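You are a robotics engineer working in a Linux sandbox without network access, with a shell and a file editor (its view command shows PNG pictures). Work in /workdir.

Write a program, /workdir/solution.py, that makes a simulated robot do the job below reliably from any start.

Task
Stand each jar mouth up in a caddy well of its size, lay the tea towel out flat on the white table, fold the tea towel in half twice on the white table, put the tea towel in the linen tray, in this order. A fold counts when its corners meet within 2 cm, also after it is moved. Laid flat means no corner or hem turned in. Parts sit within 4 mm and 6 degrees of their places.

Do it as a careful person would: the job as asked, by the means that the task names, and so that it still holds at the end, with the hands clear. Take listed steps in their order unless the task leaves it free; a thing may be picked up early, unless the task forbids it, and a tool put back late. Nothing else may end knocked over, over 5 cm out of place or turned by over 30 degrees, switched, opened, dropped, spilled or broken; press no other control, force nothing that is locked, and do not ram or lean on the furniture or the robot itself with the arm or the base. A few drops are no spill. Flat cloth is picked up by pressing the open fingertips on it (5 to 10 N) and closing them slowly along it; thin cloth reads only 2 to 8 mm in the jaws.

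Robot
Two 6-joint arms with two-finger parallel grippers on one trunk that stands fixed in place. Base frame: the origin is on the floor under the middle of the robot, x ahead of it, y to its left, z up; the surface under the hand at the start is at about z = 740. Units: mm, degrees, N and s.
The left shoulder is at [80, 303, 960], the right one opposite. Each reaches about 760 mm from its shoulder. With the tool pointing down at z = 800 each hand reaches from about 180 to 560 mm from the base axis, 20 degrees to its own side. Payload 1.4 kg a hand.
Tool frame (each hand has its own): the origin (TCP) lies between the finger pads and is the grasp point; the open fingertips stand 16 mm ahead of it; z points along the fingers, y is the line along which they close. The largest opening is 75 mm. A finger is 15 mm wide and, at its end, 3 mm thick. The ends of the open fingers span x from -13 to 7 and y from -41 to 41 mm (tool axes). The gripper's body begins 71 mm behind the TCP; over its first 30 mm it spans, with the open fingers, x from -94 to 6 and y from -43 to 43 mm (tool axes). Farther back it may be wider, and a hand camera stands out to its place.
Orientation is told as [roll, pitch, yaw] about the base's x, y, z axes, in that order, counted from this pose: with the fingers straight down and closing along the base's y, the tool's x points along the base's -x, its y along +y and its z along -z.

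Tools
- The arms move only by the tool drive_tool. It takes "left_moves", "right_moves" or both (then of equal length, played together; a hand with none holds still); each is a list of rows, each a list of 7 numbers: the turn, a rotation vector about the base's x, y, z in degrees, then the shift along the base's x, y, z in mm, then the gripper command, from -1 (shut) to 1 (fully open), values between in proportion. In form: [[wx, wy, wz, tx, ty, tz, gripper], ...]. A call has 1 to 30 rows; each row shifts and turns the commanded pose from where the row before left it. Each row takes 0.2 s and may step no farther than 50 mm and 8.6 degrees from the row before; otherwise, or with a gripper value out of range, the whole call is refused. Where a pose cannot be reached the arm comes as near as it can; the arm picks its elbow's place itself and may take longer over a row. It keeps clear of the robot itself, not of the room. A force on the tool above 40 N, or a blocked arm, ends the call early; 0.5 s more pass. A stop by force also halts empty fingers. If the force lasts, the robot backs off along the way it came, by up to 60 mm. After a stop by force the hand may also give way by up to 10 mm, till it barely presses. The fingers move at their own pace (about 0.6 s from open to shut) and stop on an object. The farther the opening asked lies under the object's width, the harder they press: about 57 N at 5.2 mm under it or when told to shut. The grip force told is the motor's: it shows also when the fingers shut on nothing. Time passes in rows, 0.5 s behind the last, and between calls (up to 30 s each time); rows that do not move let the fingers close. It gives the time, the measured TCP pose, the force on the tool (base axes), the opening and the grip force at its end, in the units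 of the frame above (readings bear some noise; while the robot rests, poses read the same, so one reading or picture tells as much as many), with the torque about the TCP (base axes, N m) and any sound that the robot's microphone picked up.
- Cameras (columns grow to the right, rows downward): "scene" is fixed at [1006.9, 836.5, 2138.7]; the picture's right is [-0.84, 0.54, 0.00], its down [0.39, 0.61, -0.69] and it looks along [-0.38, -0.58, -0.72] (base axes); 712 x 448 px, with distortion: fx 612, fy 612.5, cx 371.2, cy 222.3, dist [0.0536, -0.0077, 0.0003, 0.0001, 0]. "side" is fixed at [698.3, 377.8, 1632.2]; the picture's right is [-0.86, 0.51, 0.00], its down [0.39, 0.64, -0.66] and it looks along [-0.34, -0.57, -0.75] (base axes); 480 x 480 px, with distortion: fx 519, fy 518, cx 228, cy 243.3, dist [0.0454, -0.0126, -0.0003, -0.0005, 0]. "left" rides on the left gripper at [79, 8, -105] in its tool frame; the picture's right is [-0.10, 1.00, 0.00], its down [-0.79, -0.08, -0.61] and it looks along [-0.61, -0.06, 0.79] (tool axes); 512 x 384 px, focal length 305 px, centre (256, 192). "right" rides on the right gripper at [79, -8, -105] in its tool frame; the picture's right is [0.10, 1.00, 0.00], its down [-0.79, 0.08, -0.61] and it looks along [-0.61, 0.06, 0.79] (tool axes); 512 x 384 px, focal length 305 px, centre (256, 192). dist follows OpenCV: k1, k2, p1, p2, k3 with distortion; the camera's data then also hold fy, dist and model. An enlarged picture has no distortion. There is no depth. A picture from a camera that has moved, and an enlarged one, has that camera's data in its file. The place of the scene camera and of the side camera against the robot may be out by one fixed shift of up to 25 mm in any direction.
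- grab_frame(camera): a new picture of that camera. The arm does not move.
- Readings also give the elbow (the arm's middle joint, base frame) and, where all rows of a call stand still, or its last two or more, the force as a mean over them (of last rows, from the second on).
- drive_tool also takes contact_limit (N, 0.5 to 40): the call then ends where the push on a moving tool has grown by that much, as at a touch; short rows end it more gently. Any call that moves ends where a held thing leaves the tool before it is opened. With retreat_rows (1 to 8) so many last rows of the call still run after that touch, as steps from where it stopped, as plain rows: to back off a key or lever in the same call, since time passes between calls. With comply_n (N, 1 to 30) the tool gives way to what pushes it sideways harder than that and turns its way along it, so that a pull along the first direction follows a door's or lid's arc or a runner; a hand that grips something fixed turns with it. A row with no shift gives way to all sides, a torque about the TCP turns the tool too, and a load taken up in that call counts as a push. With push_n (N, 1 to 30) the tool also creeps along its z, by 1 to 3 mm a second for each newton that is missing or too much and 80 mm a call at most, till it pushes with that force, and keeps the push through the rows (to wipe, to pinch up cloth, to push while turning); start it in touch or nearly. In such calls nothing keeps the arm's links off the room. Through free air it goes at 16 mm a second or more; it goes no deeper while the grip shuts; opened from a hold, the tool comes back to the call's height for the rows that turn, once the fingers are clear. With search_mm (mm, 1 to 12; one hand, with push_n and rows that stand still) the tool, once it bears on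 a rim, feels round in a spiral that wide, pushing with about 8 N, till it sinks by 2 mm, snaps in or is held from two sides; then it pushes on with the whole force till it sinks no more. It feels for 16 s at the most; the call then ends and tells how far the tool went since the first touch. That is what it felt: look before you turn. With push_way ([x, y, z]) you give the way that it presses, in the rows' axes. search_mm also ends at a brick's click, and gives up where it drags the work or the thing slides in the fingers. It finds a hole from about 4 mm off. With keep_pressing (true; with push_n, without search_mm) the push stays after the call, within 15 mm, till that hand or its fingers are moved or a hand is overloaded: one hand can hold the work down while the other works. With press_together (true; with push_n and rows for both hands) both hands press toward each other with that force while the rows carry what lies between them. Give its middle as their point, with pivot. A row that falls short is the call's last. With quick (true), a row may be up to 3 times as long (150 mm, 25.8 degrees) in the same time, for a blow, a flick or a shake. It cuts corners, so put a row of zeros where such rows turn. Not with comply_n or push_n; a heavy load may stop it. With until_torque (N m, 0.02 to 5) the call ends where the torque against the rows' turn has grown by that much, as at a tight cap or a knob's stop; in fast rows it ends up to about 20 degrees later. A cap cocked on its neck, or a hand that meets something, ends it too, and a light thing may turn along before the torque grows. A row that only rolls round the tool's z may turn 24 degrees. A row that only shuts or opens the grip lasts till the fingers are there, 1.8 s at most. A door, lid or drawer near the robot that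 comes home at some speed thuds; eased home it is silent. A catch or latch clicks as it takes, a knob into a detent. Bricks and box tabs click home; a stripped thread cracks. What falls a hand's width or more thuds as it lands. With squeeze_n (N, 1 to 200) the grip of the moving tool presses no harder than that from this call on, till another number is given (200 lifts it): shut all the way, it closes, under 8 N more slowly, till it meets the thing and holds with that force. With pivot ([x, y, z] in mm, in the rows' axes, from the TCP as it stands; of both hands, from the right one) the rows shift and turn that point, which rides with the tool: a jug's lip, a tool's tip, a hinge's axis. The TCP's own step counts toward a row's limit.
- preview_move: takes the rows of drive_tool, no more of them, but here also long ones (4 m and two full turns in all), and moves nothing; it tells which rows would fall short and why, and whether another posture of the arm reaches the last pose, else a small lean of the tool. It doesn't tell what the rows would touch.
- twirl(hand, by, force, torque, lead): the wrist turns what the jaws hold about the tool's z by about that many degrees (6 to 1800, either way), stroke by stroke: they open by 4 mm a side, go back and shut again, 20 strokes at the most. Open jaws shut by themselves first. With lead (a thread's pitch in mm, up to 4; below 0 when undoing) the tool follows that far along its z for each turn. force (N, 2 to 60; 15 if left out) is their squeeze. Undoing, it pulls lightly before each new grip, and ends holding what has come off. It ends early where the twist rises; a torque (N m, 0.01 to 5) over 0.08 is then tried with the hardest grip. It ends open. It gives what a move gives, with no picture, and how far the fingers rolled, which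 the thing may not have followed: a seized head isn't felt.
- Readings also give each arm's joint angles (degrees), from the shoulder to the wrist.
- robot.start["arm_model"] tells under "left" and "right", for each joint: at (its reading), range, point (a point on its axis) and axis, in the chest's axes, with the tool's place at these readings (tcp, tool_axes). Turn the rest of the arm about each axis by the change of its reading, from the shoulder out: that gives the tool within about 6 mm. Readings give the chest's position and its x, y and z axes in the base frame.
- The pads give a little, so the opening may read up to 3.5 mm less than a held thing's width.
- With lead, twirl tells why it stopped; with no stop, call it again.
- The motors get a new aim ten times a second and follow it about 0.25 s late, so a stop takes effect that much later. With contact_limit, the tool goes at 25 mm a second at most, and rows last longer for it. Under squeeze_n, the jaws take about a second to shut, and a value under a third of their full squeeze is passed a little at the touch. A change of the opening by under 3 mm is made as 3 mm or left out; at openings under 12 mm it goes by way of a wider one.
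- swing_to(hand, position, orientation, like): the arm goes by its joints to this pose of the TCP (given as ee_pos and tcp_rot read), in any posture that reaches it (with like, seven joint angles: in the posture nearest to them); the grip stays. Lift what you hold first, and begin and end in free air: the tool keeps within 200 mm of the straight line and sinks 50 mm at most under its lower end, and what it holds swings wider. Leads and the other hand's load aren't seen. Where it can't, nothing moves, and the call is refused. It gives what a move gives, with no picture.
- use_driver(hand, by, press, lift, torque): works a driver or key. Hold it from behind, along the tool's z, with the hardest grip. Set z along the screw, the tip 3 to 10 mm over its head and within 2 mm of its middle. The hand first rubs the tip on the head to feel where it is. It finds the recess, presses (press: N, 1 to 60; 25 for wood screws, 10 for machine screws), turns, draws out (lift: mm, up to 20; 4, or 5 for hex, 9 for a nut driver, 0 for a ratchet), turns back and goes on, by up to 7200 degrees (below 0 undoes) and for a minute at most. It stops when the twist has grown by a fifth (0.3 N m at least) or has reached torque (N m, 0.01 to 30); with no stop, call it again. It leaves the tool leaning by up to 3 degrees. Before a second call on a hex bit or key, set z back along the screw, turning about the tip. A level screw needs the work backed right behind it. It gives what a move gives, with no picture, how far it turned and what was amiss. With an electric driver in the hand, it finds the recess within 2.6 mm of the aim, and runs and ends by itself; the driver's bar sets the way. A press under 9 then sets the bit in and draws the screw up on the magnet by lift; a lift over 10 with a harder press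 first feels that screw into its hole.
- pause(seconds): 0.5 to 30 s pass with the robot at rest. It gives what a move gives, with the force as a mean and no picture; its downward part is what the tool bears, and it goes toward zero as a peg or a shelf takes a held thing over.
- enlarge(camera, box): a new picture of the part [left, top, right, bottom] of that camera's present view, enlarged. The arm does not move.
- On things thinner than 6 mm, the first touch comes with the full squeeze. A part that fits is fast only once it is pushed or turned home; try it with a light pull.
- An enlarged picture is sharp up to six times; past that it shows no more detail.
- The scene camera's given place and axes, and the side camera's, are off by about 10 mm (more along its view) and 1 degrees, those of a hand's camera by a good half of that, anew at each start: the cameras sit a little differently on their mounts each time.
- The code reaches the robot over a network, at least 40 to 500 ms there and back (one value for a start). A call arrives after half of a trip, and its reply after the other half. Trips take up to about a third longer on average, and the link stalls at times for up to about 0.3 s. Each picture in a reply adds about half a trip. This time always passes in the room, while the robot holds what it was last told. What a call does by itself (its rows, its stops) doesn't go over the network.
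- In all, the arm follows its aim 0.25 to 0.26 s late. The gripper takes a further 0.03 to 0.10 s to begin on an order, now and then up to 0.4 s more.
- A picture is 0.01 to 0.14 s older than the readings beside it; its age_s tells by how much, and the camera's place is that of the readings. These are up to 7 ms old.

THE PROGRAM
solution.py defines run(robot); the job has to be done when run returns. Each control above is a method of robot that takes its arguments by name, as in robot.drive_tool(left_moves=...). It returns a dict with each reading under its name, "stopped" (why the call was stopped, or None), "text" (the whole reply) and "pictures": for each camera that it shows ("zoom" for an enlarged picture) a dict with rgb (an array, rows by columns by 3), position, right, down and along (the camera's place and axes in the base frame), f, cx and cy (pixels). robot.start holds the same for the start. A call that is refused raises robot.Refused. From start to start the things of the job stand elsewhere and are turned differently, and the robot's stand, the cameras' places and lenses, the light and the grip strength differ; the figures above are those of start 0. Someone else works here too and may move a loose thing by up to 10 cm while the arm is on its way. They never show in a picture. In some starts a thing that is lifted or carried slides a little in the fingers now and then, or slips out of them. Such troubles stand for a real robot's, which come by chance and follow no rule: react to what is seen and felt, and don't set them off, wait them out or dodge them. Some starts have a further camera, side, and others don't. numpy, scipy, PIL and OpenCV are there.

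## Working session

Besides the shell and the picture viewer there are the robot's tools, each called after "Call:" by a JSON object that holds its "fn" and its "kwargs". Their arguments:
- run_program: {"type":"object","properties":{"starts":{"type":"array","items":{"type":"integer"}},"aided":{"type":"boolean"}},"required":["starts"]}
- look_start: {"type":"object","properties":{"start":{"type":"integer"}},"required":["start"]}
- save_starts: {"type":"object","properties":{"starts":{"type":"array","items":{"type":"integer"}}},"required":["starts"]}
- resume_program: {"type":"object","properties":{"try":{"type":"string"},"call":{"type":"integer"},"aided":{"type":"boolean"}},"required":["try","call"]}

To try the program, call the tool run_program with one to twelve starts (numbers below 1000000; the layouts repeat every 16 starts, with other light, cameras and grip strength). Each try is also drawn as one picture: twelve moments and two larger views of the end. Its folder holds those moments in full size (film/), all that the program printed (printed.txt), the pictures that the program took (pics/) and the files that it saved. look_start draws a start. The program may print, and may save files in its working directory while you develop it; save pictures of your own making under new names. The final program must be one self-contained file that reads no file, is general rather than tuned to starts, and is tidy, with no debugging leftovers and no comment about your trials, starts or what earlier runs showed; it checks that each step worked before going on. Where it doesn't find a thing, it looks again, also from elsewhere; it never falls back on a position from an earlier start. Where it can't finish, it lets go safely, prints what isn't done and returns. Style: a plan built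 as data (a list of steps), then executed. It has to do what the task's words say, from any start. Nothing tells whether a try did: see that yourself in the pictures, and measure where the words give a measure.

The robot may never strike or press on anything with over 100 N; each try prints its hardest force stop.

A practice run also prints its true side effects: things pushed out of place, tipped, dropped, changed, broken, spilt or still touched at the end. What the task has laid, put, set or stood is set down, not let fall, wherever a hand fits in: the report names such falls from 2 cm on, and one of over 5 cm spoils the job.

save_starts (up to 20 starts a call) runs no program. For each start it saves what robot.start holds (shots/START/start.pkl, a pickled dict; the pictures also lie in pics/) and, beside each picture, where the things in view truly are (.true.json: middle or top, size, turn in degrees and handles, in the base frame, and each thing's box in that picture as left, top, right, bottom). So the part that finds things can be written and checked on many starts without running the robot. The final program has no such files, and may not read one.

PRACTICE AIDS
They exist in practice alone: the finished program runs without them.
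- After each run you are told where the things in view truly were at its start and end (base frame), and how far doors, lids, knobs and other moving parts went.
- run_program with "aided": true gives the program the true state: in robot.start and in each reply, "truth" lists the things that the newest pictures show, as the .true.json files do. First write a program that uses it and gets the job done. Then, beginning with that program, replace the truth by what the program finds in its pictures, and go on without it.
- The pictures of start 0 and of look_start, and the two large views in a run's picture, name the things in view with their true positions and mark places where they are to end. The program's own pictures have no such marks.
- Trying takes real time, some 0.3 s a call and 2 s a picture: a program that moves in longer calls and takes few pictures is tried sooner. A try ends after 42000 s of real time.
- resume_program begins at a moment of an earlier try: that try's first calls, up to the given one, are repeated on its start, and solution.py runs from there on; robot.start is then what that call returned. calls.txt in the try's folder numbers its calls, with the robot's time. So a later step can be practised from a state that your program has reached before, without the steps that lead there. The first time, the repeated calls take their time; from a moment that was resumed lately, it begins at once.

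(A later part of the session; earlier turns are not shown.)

```bash
cd /workdir; cat dev/harness.py; ls runs/075_start*/ | head -30; python3 - <<'E'
import pickle,glob
f=glob.glob('/workdir/runs/075_*/log.pk')[0]
L=pickle.load(open(f,'rb'))
print(type(L),len(L))
x=L[-1] if isinstance(L,list) else L
print(str(x)[:1500])
E
```

```text
import sys,os,time,pickle,traceback,resource
np.set_printoptions(precision=2,suppress=True,linewidth=200)
class Spy:
    def __init__(s,robot):
        s.robot=robot; s.start=robot.start; s.Refused=robot.Refused; s.t0=time.time(); s.n=0; s.time=0; s.truth=robot.start.get('truth'); s.known={t['name']:t for t in s.truth or []}
        s.f=open('log.pk','wb'); s.note('start',{},robot.start)
    def note(s,name,k,r):
        r=dict(r); r['pictures']={c:dict(p,rgb=cv2.imencode('.png',p['rgb'],[cv2.IMWRITE_PNG_COMPRESSION,1])[1]) for c,p in r.get('pictures',{}).items()}
        pickle.dump((name,k,r),s.f); s.f.flush()
    def __getattr__(s,name):
        def call(**k):
            r=getattr(s.robot,name)(**k); s.n+=1; s.time=r.get('time',s.time); s.truth=r.get('truth') or s.truth; s.last=r; s.known.update({t['name']:t for t in s.truth or []})
            s.note(name,k,r); return r
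        return call
    def thing(s,n): return [t for t in s.truth or [] if n in t['name']]
def say(*a):
    print('[%d %.0fs r%.0f c%.0f]'%(SPY.n,SPY.time,time.time()-SPY.t0,time.process_time()),*a,flush=True)
def startno(): return int(os.getcwd().split('start')[-1].split('_')[0])
def trace(name,show=lambda r,*a,**k:r,owner=None):
    f=getattr(owner,name) if owner else globals()[name]
    def g(*a,**k):
        try: r=f(*a,**k)
        except Trouble as e: say(name,'TROUBLE',e); raise
        t=show(r,*a,**k)
        if t is not ...: say(name,t)
        return r
    if owner: setattr(owner,name,g)
    else: globals()[name]=g
real_run=globals().get('run')
def run(robot):
    global SPY
    SPY=Spy(robot); sys.stdout=open('out.txt','w')
    try: experiment(SPY)
    except Exception: print(traceback.format_exc())
    say('END maxrss',resource.getrusage(resource.RUSAGE_SELF).ru_maxrss//1024)
def dump(obj,name):
    import types
    m=types.ModuleType('sol'); sys.modules['sol']=m
    for k,v in list(globals().items()):
        if isinstance(v,type) and v.__module__ in('<run_path>','__main__','sol'): v.__module__='sol'; setattr(m,k,v)
    pickle.dump(obj,open(name,'wb'))
def save(st,name):
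    r=st.rig.robot; st.rig.robot=None; t=st.__dict__.pop('last_towel',None); dump((st,SPY.known),name+'.pk'); st.rig.robot=r; st.last_towel=t; say('SAVED',name,'after call',SPY.n)
calls.txt
film
film.png
film1.png
log.pk
out.txt
pics
printed.txt
solution.py
t008.pk
t008.png
t059.pk
t059.png
t081.pk
t081.png
t099.pk
t099.png
t122.pk
t122.png
<class 'tuple'> 3
('start', {}, {'stopped': None, 'text': '1.73 times; it has an f, cx and cy of its own', 'time': 791.7, 'left_ee_pos': [265.2, 112.6, 1145.9], 'left_tcp_rot': [-36.2, 12.1, 30.6], 'left_ft_force': [0.0, 0.0, -1.9], 'left_torque': [0.03, -0.07, 0.02], 'left_width': 13.7, 'left_grip_force': 0.1, 'left_joint angles': [17.1, -9.8, 0.0, 86.1, 81.5, 58.5, 58.0], 'left_elbow': [35.9, 307.0, 1220.0], 'right_ee_pos': [319.0, 32.5, 1086.4], 'right_tcp_rot': [19.7, 4.0, -48.7], 'right_ft_force': [1.5, 2.3, 1.9], 'right_torque': [0.07, 0.01, 0.05], 'right_width': 13.7, 'right_grip_force': 0.1, 'right_joint angles': [45.2, 17.8, 0.0, 63.2, 79.1, 87.5, 95.0], 'right_elbow': [130.8, -229.1, 1211.1], 'chest position': [-0.0, -0.1, 959.8], 'chest axes': [[1.0, 0.0, 0.0], [0.0, 1.0, 0.0], [0.0, 0.0, 1.0]], '1.73 times; it has an f, cx and cy of its own': '', 'truth': [{'name': 'jar caddy', 'centre': [559.0, 400.0, 757.0], 'size': [80.0, 286.0, 34.0], 'yaw': -108.0, 'tilt': 0, 'foot_top_z': [740.0, 774.0]}, {'name': 'small washed jar', 'centre': [512.0, 415.0, 783.0], 'size': [42.0, 42.0, 66.0], 'yaw': 52.0, 'tilt': 0, 'foot_top_z': [750.0, 816.0]}, {'name': 'small washed jar', 'centre': [453.0, 433.0, 783.0], 'size': [42.0, 42.0, 66.0], 'yaw': -5.0, 'tilt': 0, 'foot_top_z': [750.0, 816.0]}, {'name': 'large washed jar', 'centre': [581.0, 392.0, 797.0], 'size': [56.0, 56.0, 94.0], 'yaw': 5.0, 'tilt': 0, 'foot_top_z': [750.0, 844.0]}, {'name':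 'large washed jar', 'centre': [655.0, 369.0, 797.0], 
```

```bash
cd /workdir; cat src/20_rig.py; cat src/50_station.py; grep -n "SAVED\|HAUL" runs/094_start86/out.txt | sed -n 1,30p | cut -c1-150
```

```text
# ------------------------------------------------------------------------------------------ motion

ROW_SHIFT, ROW_TURN, ROWS_PER_CALL = 48.0, 8.3 * DEG, 30


def row_lengths(arm, joints):
    """The length of each step of a joint path, in rows at full speed."""
    position, tool = arm.forward(joints)
    turn = norm(to_rotvec(tool[1:] @ np.swapaxes(tool[:-1], 1, 2)))
    swing = abs(np.diff(joints, axis=0)).max(axis=1) / 1.3
    return np.maximum(norm(np.diff(position, axis=0)) / ROW_SHIFT, np.maximum(turn, swing) / ROW_TURN)


def resample(values, stations, wanted):
    return np.stack([np.interp(wanted, stations, column) for column in np.transpose(values)], axis=1)


class Rig:
    """Moves the two arms along joint paths, making up for the friction of their soft joints."""

    def __init__(self, robot):
        self.robot = robot
        self.arms = [Arm(name, robot.start) for name in ("left", "right")]

    def other(self, arm):
        return self.arms[arm is self.arms[0]]

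    def call(self, control, **arguments):
        try:
            reply = getattr(self.robot, control)(**arguments)
        except self.robot.Refused as refusal:
            raise Trouble(f"{control} was refused: {refusal}") from refusal
        if "left_ee_pos" in reply:
            for arm in self.arms:
                arm.take(reply)
        return reply

    def send(self, aims, openings=None, **options):
        """Commands, for each arm, a series of joint aims (as read), one row each, and perhaps of openings.

        Returns why the arms did not get through it, if they did not.
        """
        series = {}
        for arm, joints in aims.items():
            jaws = np.full(len(joints), arm.opening) if openings is None else openings
            series[arm] = np.column_stack([[arm.aim, *np.clip(joints, JOINT_LOW, JOINT_HIGH)], [jaws[0], *jaws]])
        while True:
            lengths = np.max([row_lengths(arm, s[:, :6]) for arm, s in series.items()], axis=0)
            if lengths.max() <= 1:
                break
            steps = np.hstack([0] + [i + np.arange(1, n + 1) / n for i, n in enumerate(lengths // 1 + 1)])
            series = {arm: resample(s, np.arange(len(s)), steps) for arm, s in series.items()}
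        for first in range(0, len(lengths), ROWS_PER_CALL):
            parts = {arm: s[first:first + ROWS_PER_CALL + 1] for arm, s in series.items()}
            reply = self.call("drive_tool", **options, **{arm.name + "_moves": self.rows(arm, part) for arm, part in parts.items()})
            for arm, part in parts.items():
                arm.aim, arm.opening = part[-1, :6], part[-1, 6]
            fault = reply["stopped"] or next((key for key in reply if "out of reach" in key), None)
            if fault:
                for arm in self.arms:
                    self.resync(arm)
                if "left the tool" in fault:
                    raise Slip("something slipped from the fingers")
                return fault
        return None

    @staticmethod
    def rows(arm, series):
        position, tool = arm.forward(series[:, :6])
        turns = to_rotvec(tool[1:] @ np.swapaxes(tool[:-1], 1, 2)) / DEG
        grips = np.clip(2 * series[1:, 6] / FULL_OPENING - 1, -1, 1)
        return np.column_stack([turns, np.diff(position, axis=0), grips]).tolist()

    def follow(self, paths, speed=1.0, press=0.0, rest=1, sliding=False, opening=None):
        """Runs equally long joint paths together; `press` is a downward force and `opening` that of the jaws at their end."""
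        paths = {arm: np.vstack([arm.joints, path]) for arm, path in paths.items()}
        lengths = np.max([row_lengths(arm, path) for arm, path in paths.items()], axis=0)
        stations = np.concatenate([[0], np.cumsum(lengths + 1e-6)])
        pace = np.concatenate([[0.6], np.ones(int(stations[-1] / (0.92 * speed))), [0.55, 0.2]])
        wanted = stations[-1] * np.cumsum(pace) / pace.sum()
        aims, steady = {}, {}
        for arm, path in paths.items():
            joints = resample(path, stations, wanted)
            senses = self.senses(path[0], joints, arm.sense)
            aim = arm.to_read(joints, senses) + senses * arm.dead_band(joints)
            torque = arm.jacobian(joints[-1], arm.forward(joints[-1])[0])[2] * -press / 1000
            aims[arm] = np.vstack([aim + sliding * torque / STIFFNESS] + [aim[-1] + torque / STIFFNESS] * rest)
            arm.sense = senses[-1]
            steady[arm] = (joints[-1] - joints[max(len(joints) - 6, 0)]) * arm.sense > 3 * DEG
        shares = np.pad(wanted / wanted[-1], (1, rest), constant_values=(0, 1))[:-1]
        fault = self.send(aims, opening and arm.opening + shares * (opening - arm.opening))
        if fault and any(norm(arm.tip - arm.tip_at(path[-1])) > 35 for arm, path in paths.items()):
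            raise Trouble(f"a move fell short: {fault}")
        if not (press or fault):
            for arm, moved in steady.items():
                ratio = (arm.aim - arm.read) * arm.sense / arm.dead_band(arm.read)
                arm.friction[moved] *= np.clip(ratio[moved], 0.6, 1.6) ** 0.2

    @staticmethod
    def senses(start, joints, sense):
        """The direction in which each joint is travelling at each point of a path."""
        farthest, senses = start, []
        for q in joints:
            sense = np.where(abs(q - farthest) > 0.08 * DEG, np.sign(q - farthest), sense)
            farthest = np.where((q - farthest) * sense > 0, q, farthest)
            senses.append(sense)
        return np.array(senses)

    def settle(self, goals, within=1.0, point=FINGERTIP, tries=4):
        """Nudges sticking joints till a point on each tool is that near to where it should be."""
        for _ in range(tries):
            aims = {}
            for arm, goal in goals.items():
                (position, tool), (wanted, axes) = arm.pose, arm.forward(goal)
                error = goal - arm.joints
                near = norm(position + tool @ point - wanted - axes @ point) < within
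                if near and abs(error).max() < within * 0.8 * DEG:
                    continue
                moving = abs(error) > 0.07 * DEG
                sense = np.where(moving, np.sign(error), arm.sense)
                reversal = (sense - arm.sense) * (0.85 * arm.dead_band(goal) + GEAR_PLAY)
                aims[arm] = [arm.aim + moving * error + reversal] * 2
                arm.sense = sense
            if not aims:
                return
            self.send(aims)

    def set_jaws(self, openings, **options):
        for arm, opening in openings.items():
            arm.opening = opening
        self.send({arm: [arm.aim] * 2 for arm in openings}, **options)

    def resync(self, arm):
        """Makes the command known again after a call that has shifted it by itself."""
        position, tool = arm.forward(arm.read)
        angles = Rotation.from_matrix(tool @ attitude(0, 0).T).as_euler("xyz", degrees=True)
        arm.aim, arm.sense = arm.read.copy(), np.zeros(6)
        with suppress(Trouble):
            self.call("swing_to", hand=arm.name, position=position.tolist(), orientation=angles.tolist(), like=arm.angles)

    def wait(self, seconds):
        self.call("pause", seconds=seconds)


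# -------------------------------------------------------------------------- getting about, looking

FOLDED = np.array([0, -35, 115, 75, 0, 0]) * DEG


class Station:
    """The robot at its table: safe travel, pictures and the calibration."""

    def __init__(self, robot):
        self.rig, self.random = Rig(robot), np.random.default_rng(0)
        self.arms = self.rig.arms
        hands = {arm.name: arm for arm in self.arms}
        self.cameras = {name: Camera(name, picture, hands.get(name))
                        for name, picture in robot.start["pictures"].items()}
        self.forget()

    def forget(self):
        """Drops all that has been learnt of the room and the cameras."""
        self.room = Room()
        self.fixed = [camera for camera in self.cameras.values() if not camera.arm]
        self.calibration = Calibration(self.arms, self.cameras.values())

    def clearance(self, arm, joints, opening=FULL_OPENING, ignore=()):
        """Distance from an arm to the room and to the other arm as it stands."""
        other = self.rig.other(arm)
        return np.minimum(self.room.clearance(arm, joints, opening, ignore),
                          gap_between(arm, joints, other, other.joints, (opening, other.width)) - 5)

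    def route(self, arm, goal, ignore=()):
        """A joint path to the goal that keeps clear, by way of raised postures if need be."""
        start, opening = arm.joints, max(arm.opening, arm.width)
        ends = self.clearance(arm, np.array([start, goal]), opening, ignore)

        def detours(q):
            position, tool = arm.forward(q)
            poses = [position + 50 * UP, position + 110 * UP, position - 70 * tool[:, 2] + 40 * UP]
            postures = [q] + [arm.inverse(p, tool) for p in poses]
            postures += [q + np.array([swivel * arm.side, -lift, 0, 0, 0, 0]) * DEG
                         for swivel, lift in ((0, 15), (0, 30), (10, 3), (25, 0), (25, 20), (-25, 10))]
            postures += [np.append(q[0] + swivel * arm.side * DEG, FOLDED[1:]) for swivel in (0, 35)]
            return [p for p in postures if p is q or arm.slack(p) > 0]

        def length(vias):
            return abs(np.diff([start, *vias, goal], axis=0)).max(axis=1).sum()

        narrow = None
        for vias in sorted(itertools.product(detours(start), detours(goal)), key=length):
            legs = zip((start, *vias), (*vias, goal))
            path = np.vstack([np.linspace(a, b, int(abs(b - a).max() / (2.5 * DEG)) + 2) for a, b in legs])
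            way = np.concatenate([[0], np.cumsum(norm(np.diff(arm.forward(path)[0], axis=0)))])
            needed = np.minimum(22, np.minimum(ends[0] + 0.1 * way, ends[1] + 0.1 * (way[-1] - way)) - 3)
            gaps = self.clearance(arm, path, opening, ignore)
            if (gaps > needed).all():
                return path
            if narrow is None and (gaps > np.minimum(needed - 3, 10)).all():
                narrow = path
        if narrow is None:
            raise Trouble(f"the {arm.name} arm has no clear way")
        return narrow

    def travel(self, arm, goal, ignore=(), speed=1.0, rest=1):
        if abs(goal - arm.joints).max() > 1.5 * DEG:
            self.rig.follow({arm: self.route(arm, goal, ignore)}, speed, rest=rest)

    def visit(self, arm, postures):
        """Travels to the first of some postures to which there is a clear way; returns its number."""
        for number, posture in enumerate(postures[:6]):
            try:
                path = self.route(arm, posture)
            except Trouble:
                continue
            if abs(posture - arm.joints).max() > 1.5 * DEG:
                self.rig.follow({arm: path}, rest=2)
            return number
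        raise Trouble(f"the {arm.name} arm has no clear way")

    def park(self, *arms, showing=np.zeros((0, 3))):
        """Folds arms away, each where it hides least of some points from the fixed cameras."""
        waiting = list(arms or self.arms)
        for number, arm in enumerate(waiting):
            postures = FOLDED + np.outer([55, 90, 125, 20], [arm.side * DEG, 0, 0, 0, 0, 0])
            centres, radii = arm.balls(postures, arm.width)
            cost = 0.03 * abs(postures - arm.joints).max(axis=1) + [0, 0.03, 0.06, 0.06]
            for camera in self.fixed if len(showing) else ():
                eye = camera.pose()[0]
                beside = norm(np.cross(centres[:, :, None] - eye, unit(showing - eye)))
                cost += (beside < radii[:, None] + 15).any(axis=1).mean(axis=1)
            try:
                self.visit(arm, postures[np.argsort(cost + 9 * (self.clearance(arm, postures) < 25))])
            except Trouble:
                if number:
                    raise
                waiting += [self.rig.other(arm), arm]

    def let_go(self, *arms):
        """Opens hands and lifts those that are low off whatever is under them."""
        for arm in arms or self.arms:
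            if arm.opening < FULL_OPENING:
                self.rig.set_jaws({arm: min(max(arm.width + 18, 45), FULL_OPENING)})
            position, tool = arm.pose
            path = arm.inverse(np.linspace(position, at_height(position, SAFE_HEIGHT + 45), 12), tool)
            path = path[np.minimum.accumulate(arm.slack(path)) > min(arm.slack(arm.joints), 0) - 2 * DEG]
            if position[2] < SAFE_HEIGHT + 35:
                self.rig.follow({arm: path}, speed=0.4)
            arm.opening = FULL_OPENING

    def look(self, camera, around=None):
        """A new view; with points `around`, enlarged to what holds them, or None if they are out of sight."""
        if around is not None:
            pixels = camera.pixels(around, camera.pose())
            low, high = (np.clip(edge, 0, camera.size).astype(int) for edge in (pixels.min(0), pixels.max(0)))
            if (high - low).min() < 12:
                return None
            if (camera.size / (high - low)).min() > 1.3:
                reply = self.rig.call("enlarge", camera=camera.name, box=[*low.tolist(), *high.tolist()])
                return View(camera, reply["pictures"]["zoom"], self.arms)
        return View(camera, self.rig.call("grab_frame", camera=camera.name)["pictures"][camera.name], self.arms)

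    def watch(self, around):
        """Views of some points from the fixed cameras."""
        return [view for view in (self.look(camera, around) for camera in self.fixed) if view]

    def viewpoints(self, arm, points, weights=1.0, margin=15):
        """Clear postures that show much of some points, and how steeply they show each (0: not at all)."""
        camera = self.cameras[arm.name]
        joints = self.random.uniform([-1.1, -0.9, 0.7, 0, -0.6, -1.75], [1.1, 1.2, 2.6, 1.45, 0.6, 1.75], (12000, 6))
        joints[:, 0] += bearing(points.mean(axis=0) - arm.base)
        joints = joints[arm.slack(joints) > 0]
        eyes, axes = arm.camera(joints)
        seen = camera.clear_of_fingers(points, (eyes, axes), margin)
        best = np.argsort(-(seen * weights).sum(axis=1), kind="stable")[:500]
        best = best[self.clearance(arm, joints[best]) > 28]
        sight = unit(eyes[best, None] - points)
        steepness = seen[best] * sight[..., 2]
        for z in (TRUNK_BOTTOM, TRUNK_TOP):
            crossing = points + sight * (z - points[:, 2:]) / np.maximum(sight[..., 2:], 1e-3)
            steepness *= (abs(crossing[..., :2] - TRUNK_MIDDLE) > TRUNK_HALF).any(axis=-1) | (eyes[best, 2:] < z)
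        return joints[best], steepness

    def overlook(self, arms, points, enlarged=False):
        """Views, one for each arm listed, that together show as much of some points as can be."""
        views, times_seen = [], np.zeros(len(points))
        for arm in arms:
            weights = 1 / (1 + 3 * times_seen) ** 2
            joints, steepness = self.viewpoints(arm, points, weights)
            if not steepness.any():
                continue
            gain = np.sqrt(steepness) @ weights * (1 - 0.03 * abs(joints - arm.joints).max(axis=1))
            order = np.argsort(-gain)
            times_seen += steepness[order[self.visit(arm, joints[order])]]
            views.append(self.look(self.cameras[arm.name], surroundings(points, 30) if enlarged else None))
        return [view for view in views if view]


def surroundings(points, margin, rise=0.0):
    """The corners of boxes around points, for choosing what to enlarge."""
    steps = np.array(list(itertools.product((-margin, margin), (-margin, margin), (0, rise))))
    return (np.reshape(points, (-1, 1, 3)) + steps).reshape(-1, 3)


3:[48 109s r108 c11] SAVED step0 after call 48
27:[167 338s r387 c14] SAVED step1 after call 167
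29:[174 351s r401 c16] SAVED t174 after call 174
31:[174 351s r411 c23] HAUL Spreading TOP_LAYER c2.4 gap37 turn3 r [ 499 -160]>[ 646 -183] l [476  30]>[571 243]
36:[199 430s r627 c27] SAVED t199 after call 199
38:[199 430s r632 c32] HAUL Spreading CORNER c7.1 gap53 turn22 l [510 156]>[257 178] r [436 -29]>[ 257 -169]
43:[224 505s r824 c35] SAVED t224 after call 224
50:[234 535s r846 c36] SAVED step2 after call 234
52:[234 535s r855 c44] HAUL Haul MIDDLE c1.1 gap47 turn2 r [ 412 -115]>[ 553 -140] l [424 157]>[553 153]
58:[262 614s r1074 c47] SAVED t262 after call 262
62:[268 637s r1090 c48] HAUL Nudge NUDGE c0.3 gap999 turn0 l [386 137]>[386 137]
68:[287 676s r1181 c50] SAVED t287 after call 287
74:[293 696s r1196 c50] SAVED step3 after call 293
77:[293 696s r1206 c60] HAUL Slide RESTING_TOUCH c3.5 gap37 turn-97 l [389  83]>[603  16] r [533 -62]>[ 428 -121]
79:[307 742s r1300 c63] SAVED t307 after call 307
81:[307 742s r1307 c70] HAUL Doubling HOOK c19.4 gap46 turn2 l [520   4]>[572  77] r [ 501 -109]>[554 -63]
83:[310 765s r1322 c70] HAUL Hooking HOOK c8.3 gap29 turn-51 l [530 103]>[520   4] r [444 -16]>[442   0]
92:[380 923s r1972 c73] SAVED t380 after call 380
97:[384 936s r1985 c77] HAUL Spreading CORNER c5.1 gap35 turn16 r [532 -61]>[ 669 -167] l [562  43]>[669 180]
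102:[409 1009s r2251 c81] SAVED t409 after call 409
104:[409 1009s r2258 c87] HAUL Spreading TOP_LAYER c3.3 gap46 turn53 r [ 502 -115]>[ 646 -183] l [666  58]>[571 243]
109:[438 1111s r2591 c91] SAVED t438 after call 438
111:[438 1111s r2597 c97] HAUL Spreading TOP_LAYER c7.7 gap37 turn9 l [442 125]>[257 178] r [412 -64]>[ 257 -169]
116:[465 1195s r2838 c101] SAVED t465 after call 465
118:[465 1195s r2844 c106] HAUL Spreading CORNER c13.1 gap36 turn-0 l [247  67]>[257 178] r [247 -72]>[ 257 -169]
123:[490 1269s r3154 c110] SAVED t490 after call 490
125:[490 1269s r3158 c115] HAUL Spreading TOP_LAYER c15.7 gap30 turn-3 l [254  76]>[257 178] r [261 -60]>[ 257 -169]
130:[530 1376s r3705 c118] SAVED t530 after call 530
132:[530 1376s r3709 c123] HAUL Spreading CORNER c13.9 gap20 turn5 l [245  68]>[257 178] r [233 -58]>[ 257 -169]
146:[560 1448s r4003 c126] SAVED t560 after call 560
```

```bash
cd /workdir; cp -r src dev/old/src_0030; cat > dev/kit6.py <<'E'
TUG_A=Pinch(opening=44,lead=22,strictness=6,within=2.5,drop=10,depth=54,force=4,firmness=5)
TUG_B=Pinch(opening=42,lead=0,strictness=6,within=2.5,drop=10,depth=42,force=4,firmness=5)
class Tug(Haul):
    def run(self,towel):
        self.station.park(*[a for a in self.station.arms if a not in self.arms] or self.arms[1:]) if self.needs_park else None
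        self.hover(self.arms)
        self.pinch(self.arms); self.report('pinch')
        self.advance(2*SUBSTEPS,3*SUBSTEPS,0.4); self.report('top')
        self.advance(3*SUBSTEPS,-2*SUBSTEPS-1,0.3)
        self.rig.settle({arm:self.posture(arm,-2) for arm in self.arms},within=2,tries=3); self.report('down')
        self.release(self.arms); self.report('free')
def halved_frame(c,tops):
    """for each top corner: its bottom mate, hems (towards crease, along end hem)"""
    mate={0:1,1:0,2:3,3:2}; out={}
    for k,o in (tops,tops[::-1]):
        inward=unit(at_height(c[mate[o]]-c[mate[k]],0.)); back=left_of(inward)*np.sign(left_of(inward)@CREASE[0])
        out[k]=(mate[k],np.array([back,inward]))
    return out
CREASE=[None]
def tug_pull(arm,corner,hems,kind,d,lift):
    along=kind.lead>0
    grip=at_height(corner+(np.array([17,kind.depth]) if along else np.array([kind.depth,20]))@hems,TABLE_Z+2)
    outward=-hems[1] if along else -hems[0]
    track=grip+np.array([0*UP,12*UP,lift*UP+0.5*d+hems[0]*lift**2/330,0.5*lift*UP+d+hems[0]*lift**2/1300,d+kind.drop*UP])
    return Pull(arm,kind,track,np.full(5,bearing(outward)),8*UP)
def tug_test(st,tops,ks,kind,ds,lift,last=[None]):
    c=towel_truth(st,SPY); F=halved_frame(c,tops); c0=c.copy()
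    def err(c): return ' | '.join('c%d out %3d in %3d z %2d/%2d (base moved %3d %3d)'%(k,*((c[k]-c[F[k][0]])@F[k][1].T*[-1,1]),c[k,2]-740,c[F[k][0],2]-740,*((c[F[k][0]]-c0[F[k][0]])@F[k][1].T*[-1,1])) for k in tops)
    vec=[(-at_height(c[k]-c[F[k][0]],0.) if d is None else np.array(d)*[-1,1]@F[k][1]) for k,d in zip(ks,ds)]
    opts=[Option(sum(reach_cost(st.room,a,c[k]) for a,k in zip(arms,ks))+5*(len(arms)==2 and (c[ks[0]]-c[ks[1]])[1]*arms[0].side<0),[tug_pull(a,c[k],F[k][1],kind,v,lift) for a,k,v in zip(arms,ks,vec)],Tug) for arms in itertools.permutations(st.arms,len(ks))]
    h=best_haul(st,opts)
    say('TUG',ks,'A' if kind.lead else 'B','lift',lift,'d',[(v@F[k][1].T*[-1,1]).round().tolist() for k,v in zip(ks,vec)],h and show_haul(h)); print('      start',err(c))
    if not h: return
    def report(label):
        if label in('pinch','down','free'): film(st,None,[h.arms[0].name+'!'],'%s %s'%(ks,label),cols=6)
        print('      %-5s'%label,err(towel_truth(st,SPY)),grips(h),flush=True)
    h.report=report; h.needs_park=last[0]!=[a.name for a in h.arms]; last[0]=[a.name for a in h.arms]
    try: h.run(None)
    except Trouble as e: say('TROUBLE',e); st.let_go()
E
cat > dev/x_r.py <<'E'
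def experiment(robot):
    st=take_over(robot,'/workdir/runs/094_start86/t262.pk'); st.look(st.fixed[0])
    c=towel_truth(st,SPY); CREASE[0]=st.lite.middle-c.mean(0); tops=(0,3); T=partial(tug_test,st,tops)
    T([0],TUG_A,[(0,0)],25)
    T([0],TUG_A,[(22,0)],25)
    T([0],TUG_A,[(-22,0)],80)
    T([3],TUG_B,[(0,0)],25)
    T([3],TUG_B,[None],80)
    T([0,3],TUG_A,[None,None],100)
    T([0,3],TUG_A,[(-25,0),(-25,0)],100)
    T([0,3],TUG_A,[None,None],30)
E
python3 build.py x_r.py; cat dev/fake.py | head -40; sed -n 52,62p runs/094_start86/out.txt | cut -c1-220
```

```text
3580 lines
"""Smoke test: a kinematic stand-in robot that draws only the caddy."""
import sys,os,runpy,pickle,numpy as np,cv2
sys.path.insert(0,'/workdir/dev'); import sol,truth,t14
from scipy.spatial.transform import Rotation
class R:
    class Refused(Exception): pass
    def __init__(s,n):
        s.start=pickle.load(open(f'/workdir/shots/{n}/start.pkl','rb')); s.start['truth']=truth.things(n); s.r={k:v for k,v in s.start.items() if k!='pictures'}
        s.arms={h:sol.Arm(h,s.r) for h in('left','right')}; s.pose={h:a.forward(a.read) for h,a in s.arms.items()}
        if len(sys.argv)>2: s.pose={a.name:a.forward(a.aim) for a in pickle.load(open('/workdir/'+sys.argv[2],'rb'))[0].arms}
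        s.room=t14.fake_station(n).room; s.r['text']=''
        c=s.start['truth'][0]; s.cad=sol.Landmark.caddy([*c['centre'][:2],np.radians(c['yaw']+90)])
    def drive_tool(s,**k):
        for h in s.arms:
            p,R_=s.pose[h]
            for row in k.get(h+'_moves',[]):
                assert np.linalg.norm(row[:3])<=8.6 and np.linalg.norm(row[3:6])<=50,row
                p=p+row[3:6]; R_=sol.from_rotvec(np.radians(row[:3]))@R_; s.r[h+'_width']=(row[6]+1)*37.5; s.r['time']+=.2
            s.r[h+'_width']=max(s.r[h+'_width'],3.2)
            for j in s.room.jars:
                if abs(s.r[h+'_width']-(2*j.kind.radius-14))<.1: s.r[h+'_width']=2*j.kind.radius-1
            s.pose[h]=p,R_; s.r[h+'_ee_pos']=p; s.r[h+'_tcp_rot']=Rotation.from_matrix(R_@np.diag([-1,1,-1])).as_euler('xyz',degrees=True)
        return dict(s.r)
    def enlarge(s,camera,box=None):
        P=dict(s.start['pictures'][camera]); H,W=P['rgb'].shape[:2]; P.pop('dist',0)
        if camera in s.arms:
            p,R_=s.pose[camera]; a,b=sol.CAMERA_MOUNT[camera]; P['position']=p+R_@a; P['right'],P['down'],P['along']=(R_@b).T
        if box:
            z=min(W/(box[2]-box[0]),H/(box[3]-box[1])); P['f']*=z; P['cx']=W/2+(P['cx']-(box[0]+box[2])/2)*z; P['cy']=H/2+(P['cy']-(box[1]+box[3])/2)*z
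        im=np.full((H,W,3),120,np.uint8)
        def poly(X,c):
            d=(X-P['position'])@np.array([P['right'],P['down'],P['along']]).T
            if d[:,2].min()>10: cv2.fillPoly(im,[((d[:,:2]/d[:,2:]*P['f']+[P['cx']-.5,P['cy']-.5])*16).astype(np.int32)],c,cv2.LINE_AA,4)
        def line(X,c,w):
            d=(X-P['position'])@np.array([P['right'],P['down'],P['along']]).T
            if d[:,2].min()>10: cv2.polylines(im,[((d[:,:2]/d[:,2:]*P['f']+[P['cx']-.5,P['cy']-.5])*16).astype(np.int32)],True,c,max(1,int(w*P['f']/d[:,2].mean())),cv2.LINE_AA,4)
        for u in np.linspace(-465,465,7)[:-1]:
            for v in np.linspace(-290,290,5)[:-1]: poly(s.room.table.to_room(np.array([[u,v,740],[u+155,v,740],[u+155,v+145,740],[u,v+145,740]])),(210,210,210))
        line(s.room.tray.corners-[0,0,10],(60,60,60),12)
        TW=sol.Landmark([*(s.room.table.middle[:2]-[80,-60]),1.6],np.array([150.,190]),741,[]); poly(TW.corners,(80,105,140))
[234 535s r855 c44] HAUL Haul MIDDLE c1.1 gap47 turn2 r [ 412 -115]>[ 553 -140] l [424 157]>[553 153]
[240 562s r877 c45] sight ('right', array([2., 2.]), 'true corners', [[6.0, 2.0], [3.0, 313.0]])
[241 562s r878 c45] sight ('left', array([ 4., -2.]), 'true corners', [[3.0, -4.0], [6.0, 307.0]])
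[250 586s r988 c45] pinch ([[3, 0, 7], [4, -1, 9]], [('r', 2.8, 8), ('l', 2.8, 8)], [[256, -138, 6], [591, -140, 4], [605, 173, 1], [249, 175, 1]], [334, 356, 313, 314, 467, 465])
[253 597s r1042 c45] carry ([[-1, 2, 2], [0, -2, 2]], [('r', 2.8, 8), ('l', 2.8, 8)], [[389, -162, 7], [381, -151, 1], [378, 163, 2], [369, 152, 2]], [15, 14, 314, 314, 325, 303])
[256 604s r1062 c46] done [[389, -162, 7], [381, -151, 1], [378, 163, 2], [369, 152, 2]] [15, 14, 314, 314, 325, 303]  
[262 614s r1074 c47] SAVED t262 after call 262
[262 614s r1074 c47] see_towel ('t262', 'area 0.51 seen 1.00 rag 18', 'sides', array([325., 191., 303., 206.]), 'true', [15, 14, 314, 314, 325, 303], array([7., 1., 2., 2.]), 'err', array([ 1., 13.,  2., 13.]), 0.51)
[268 637s r1090 c47] ledges 1@12 12@16 n9 at [369. 161.] top [ 1. 13.] true c2[9, -2] c3[1, 10]
[268 637s r1090 c47] ledges 7@28 1@12 n1 at [ 388. -161.] top [1. 1.] true c1[-7, 10] c0[1, -1]
[268 637s r1090 c48] HAUL Nudge NUDGE c0.3 gap999 turn0 l [386 137]>[386 137]
```

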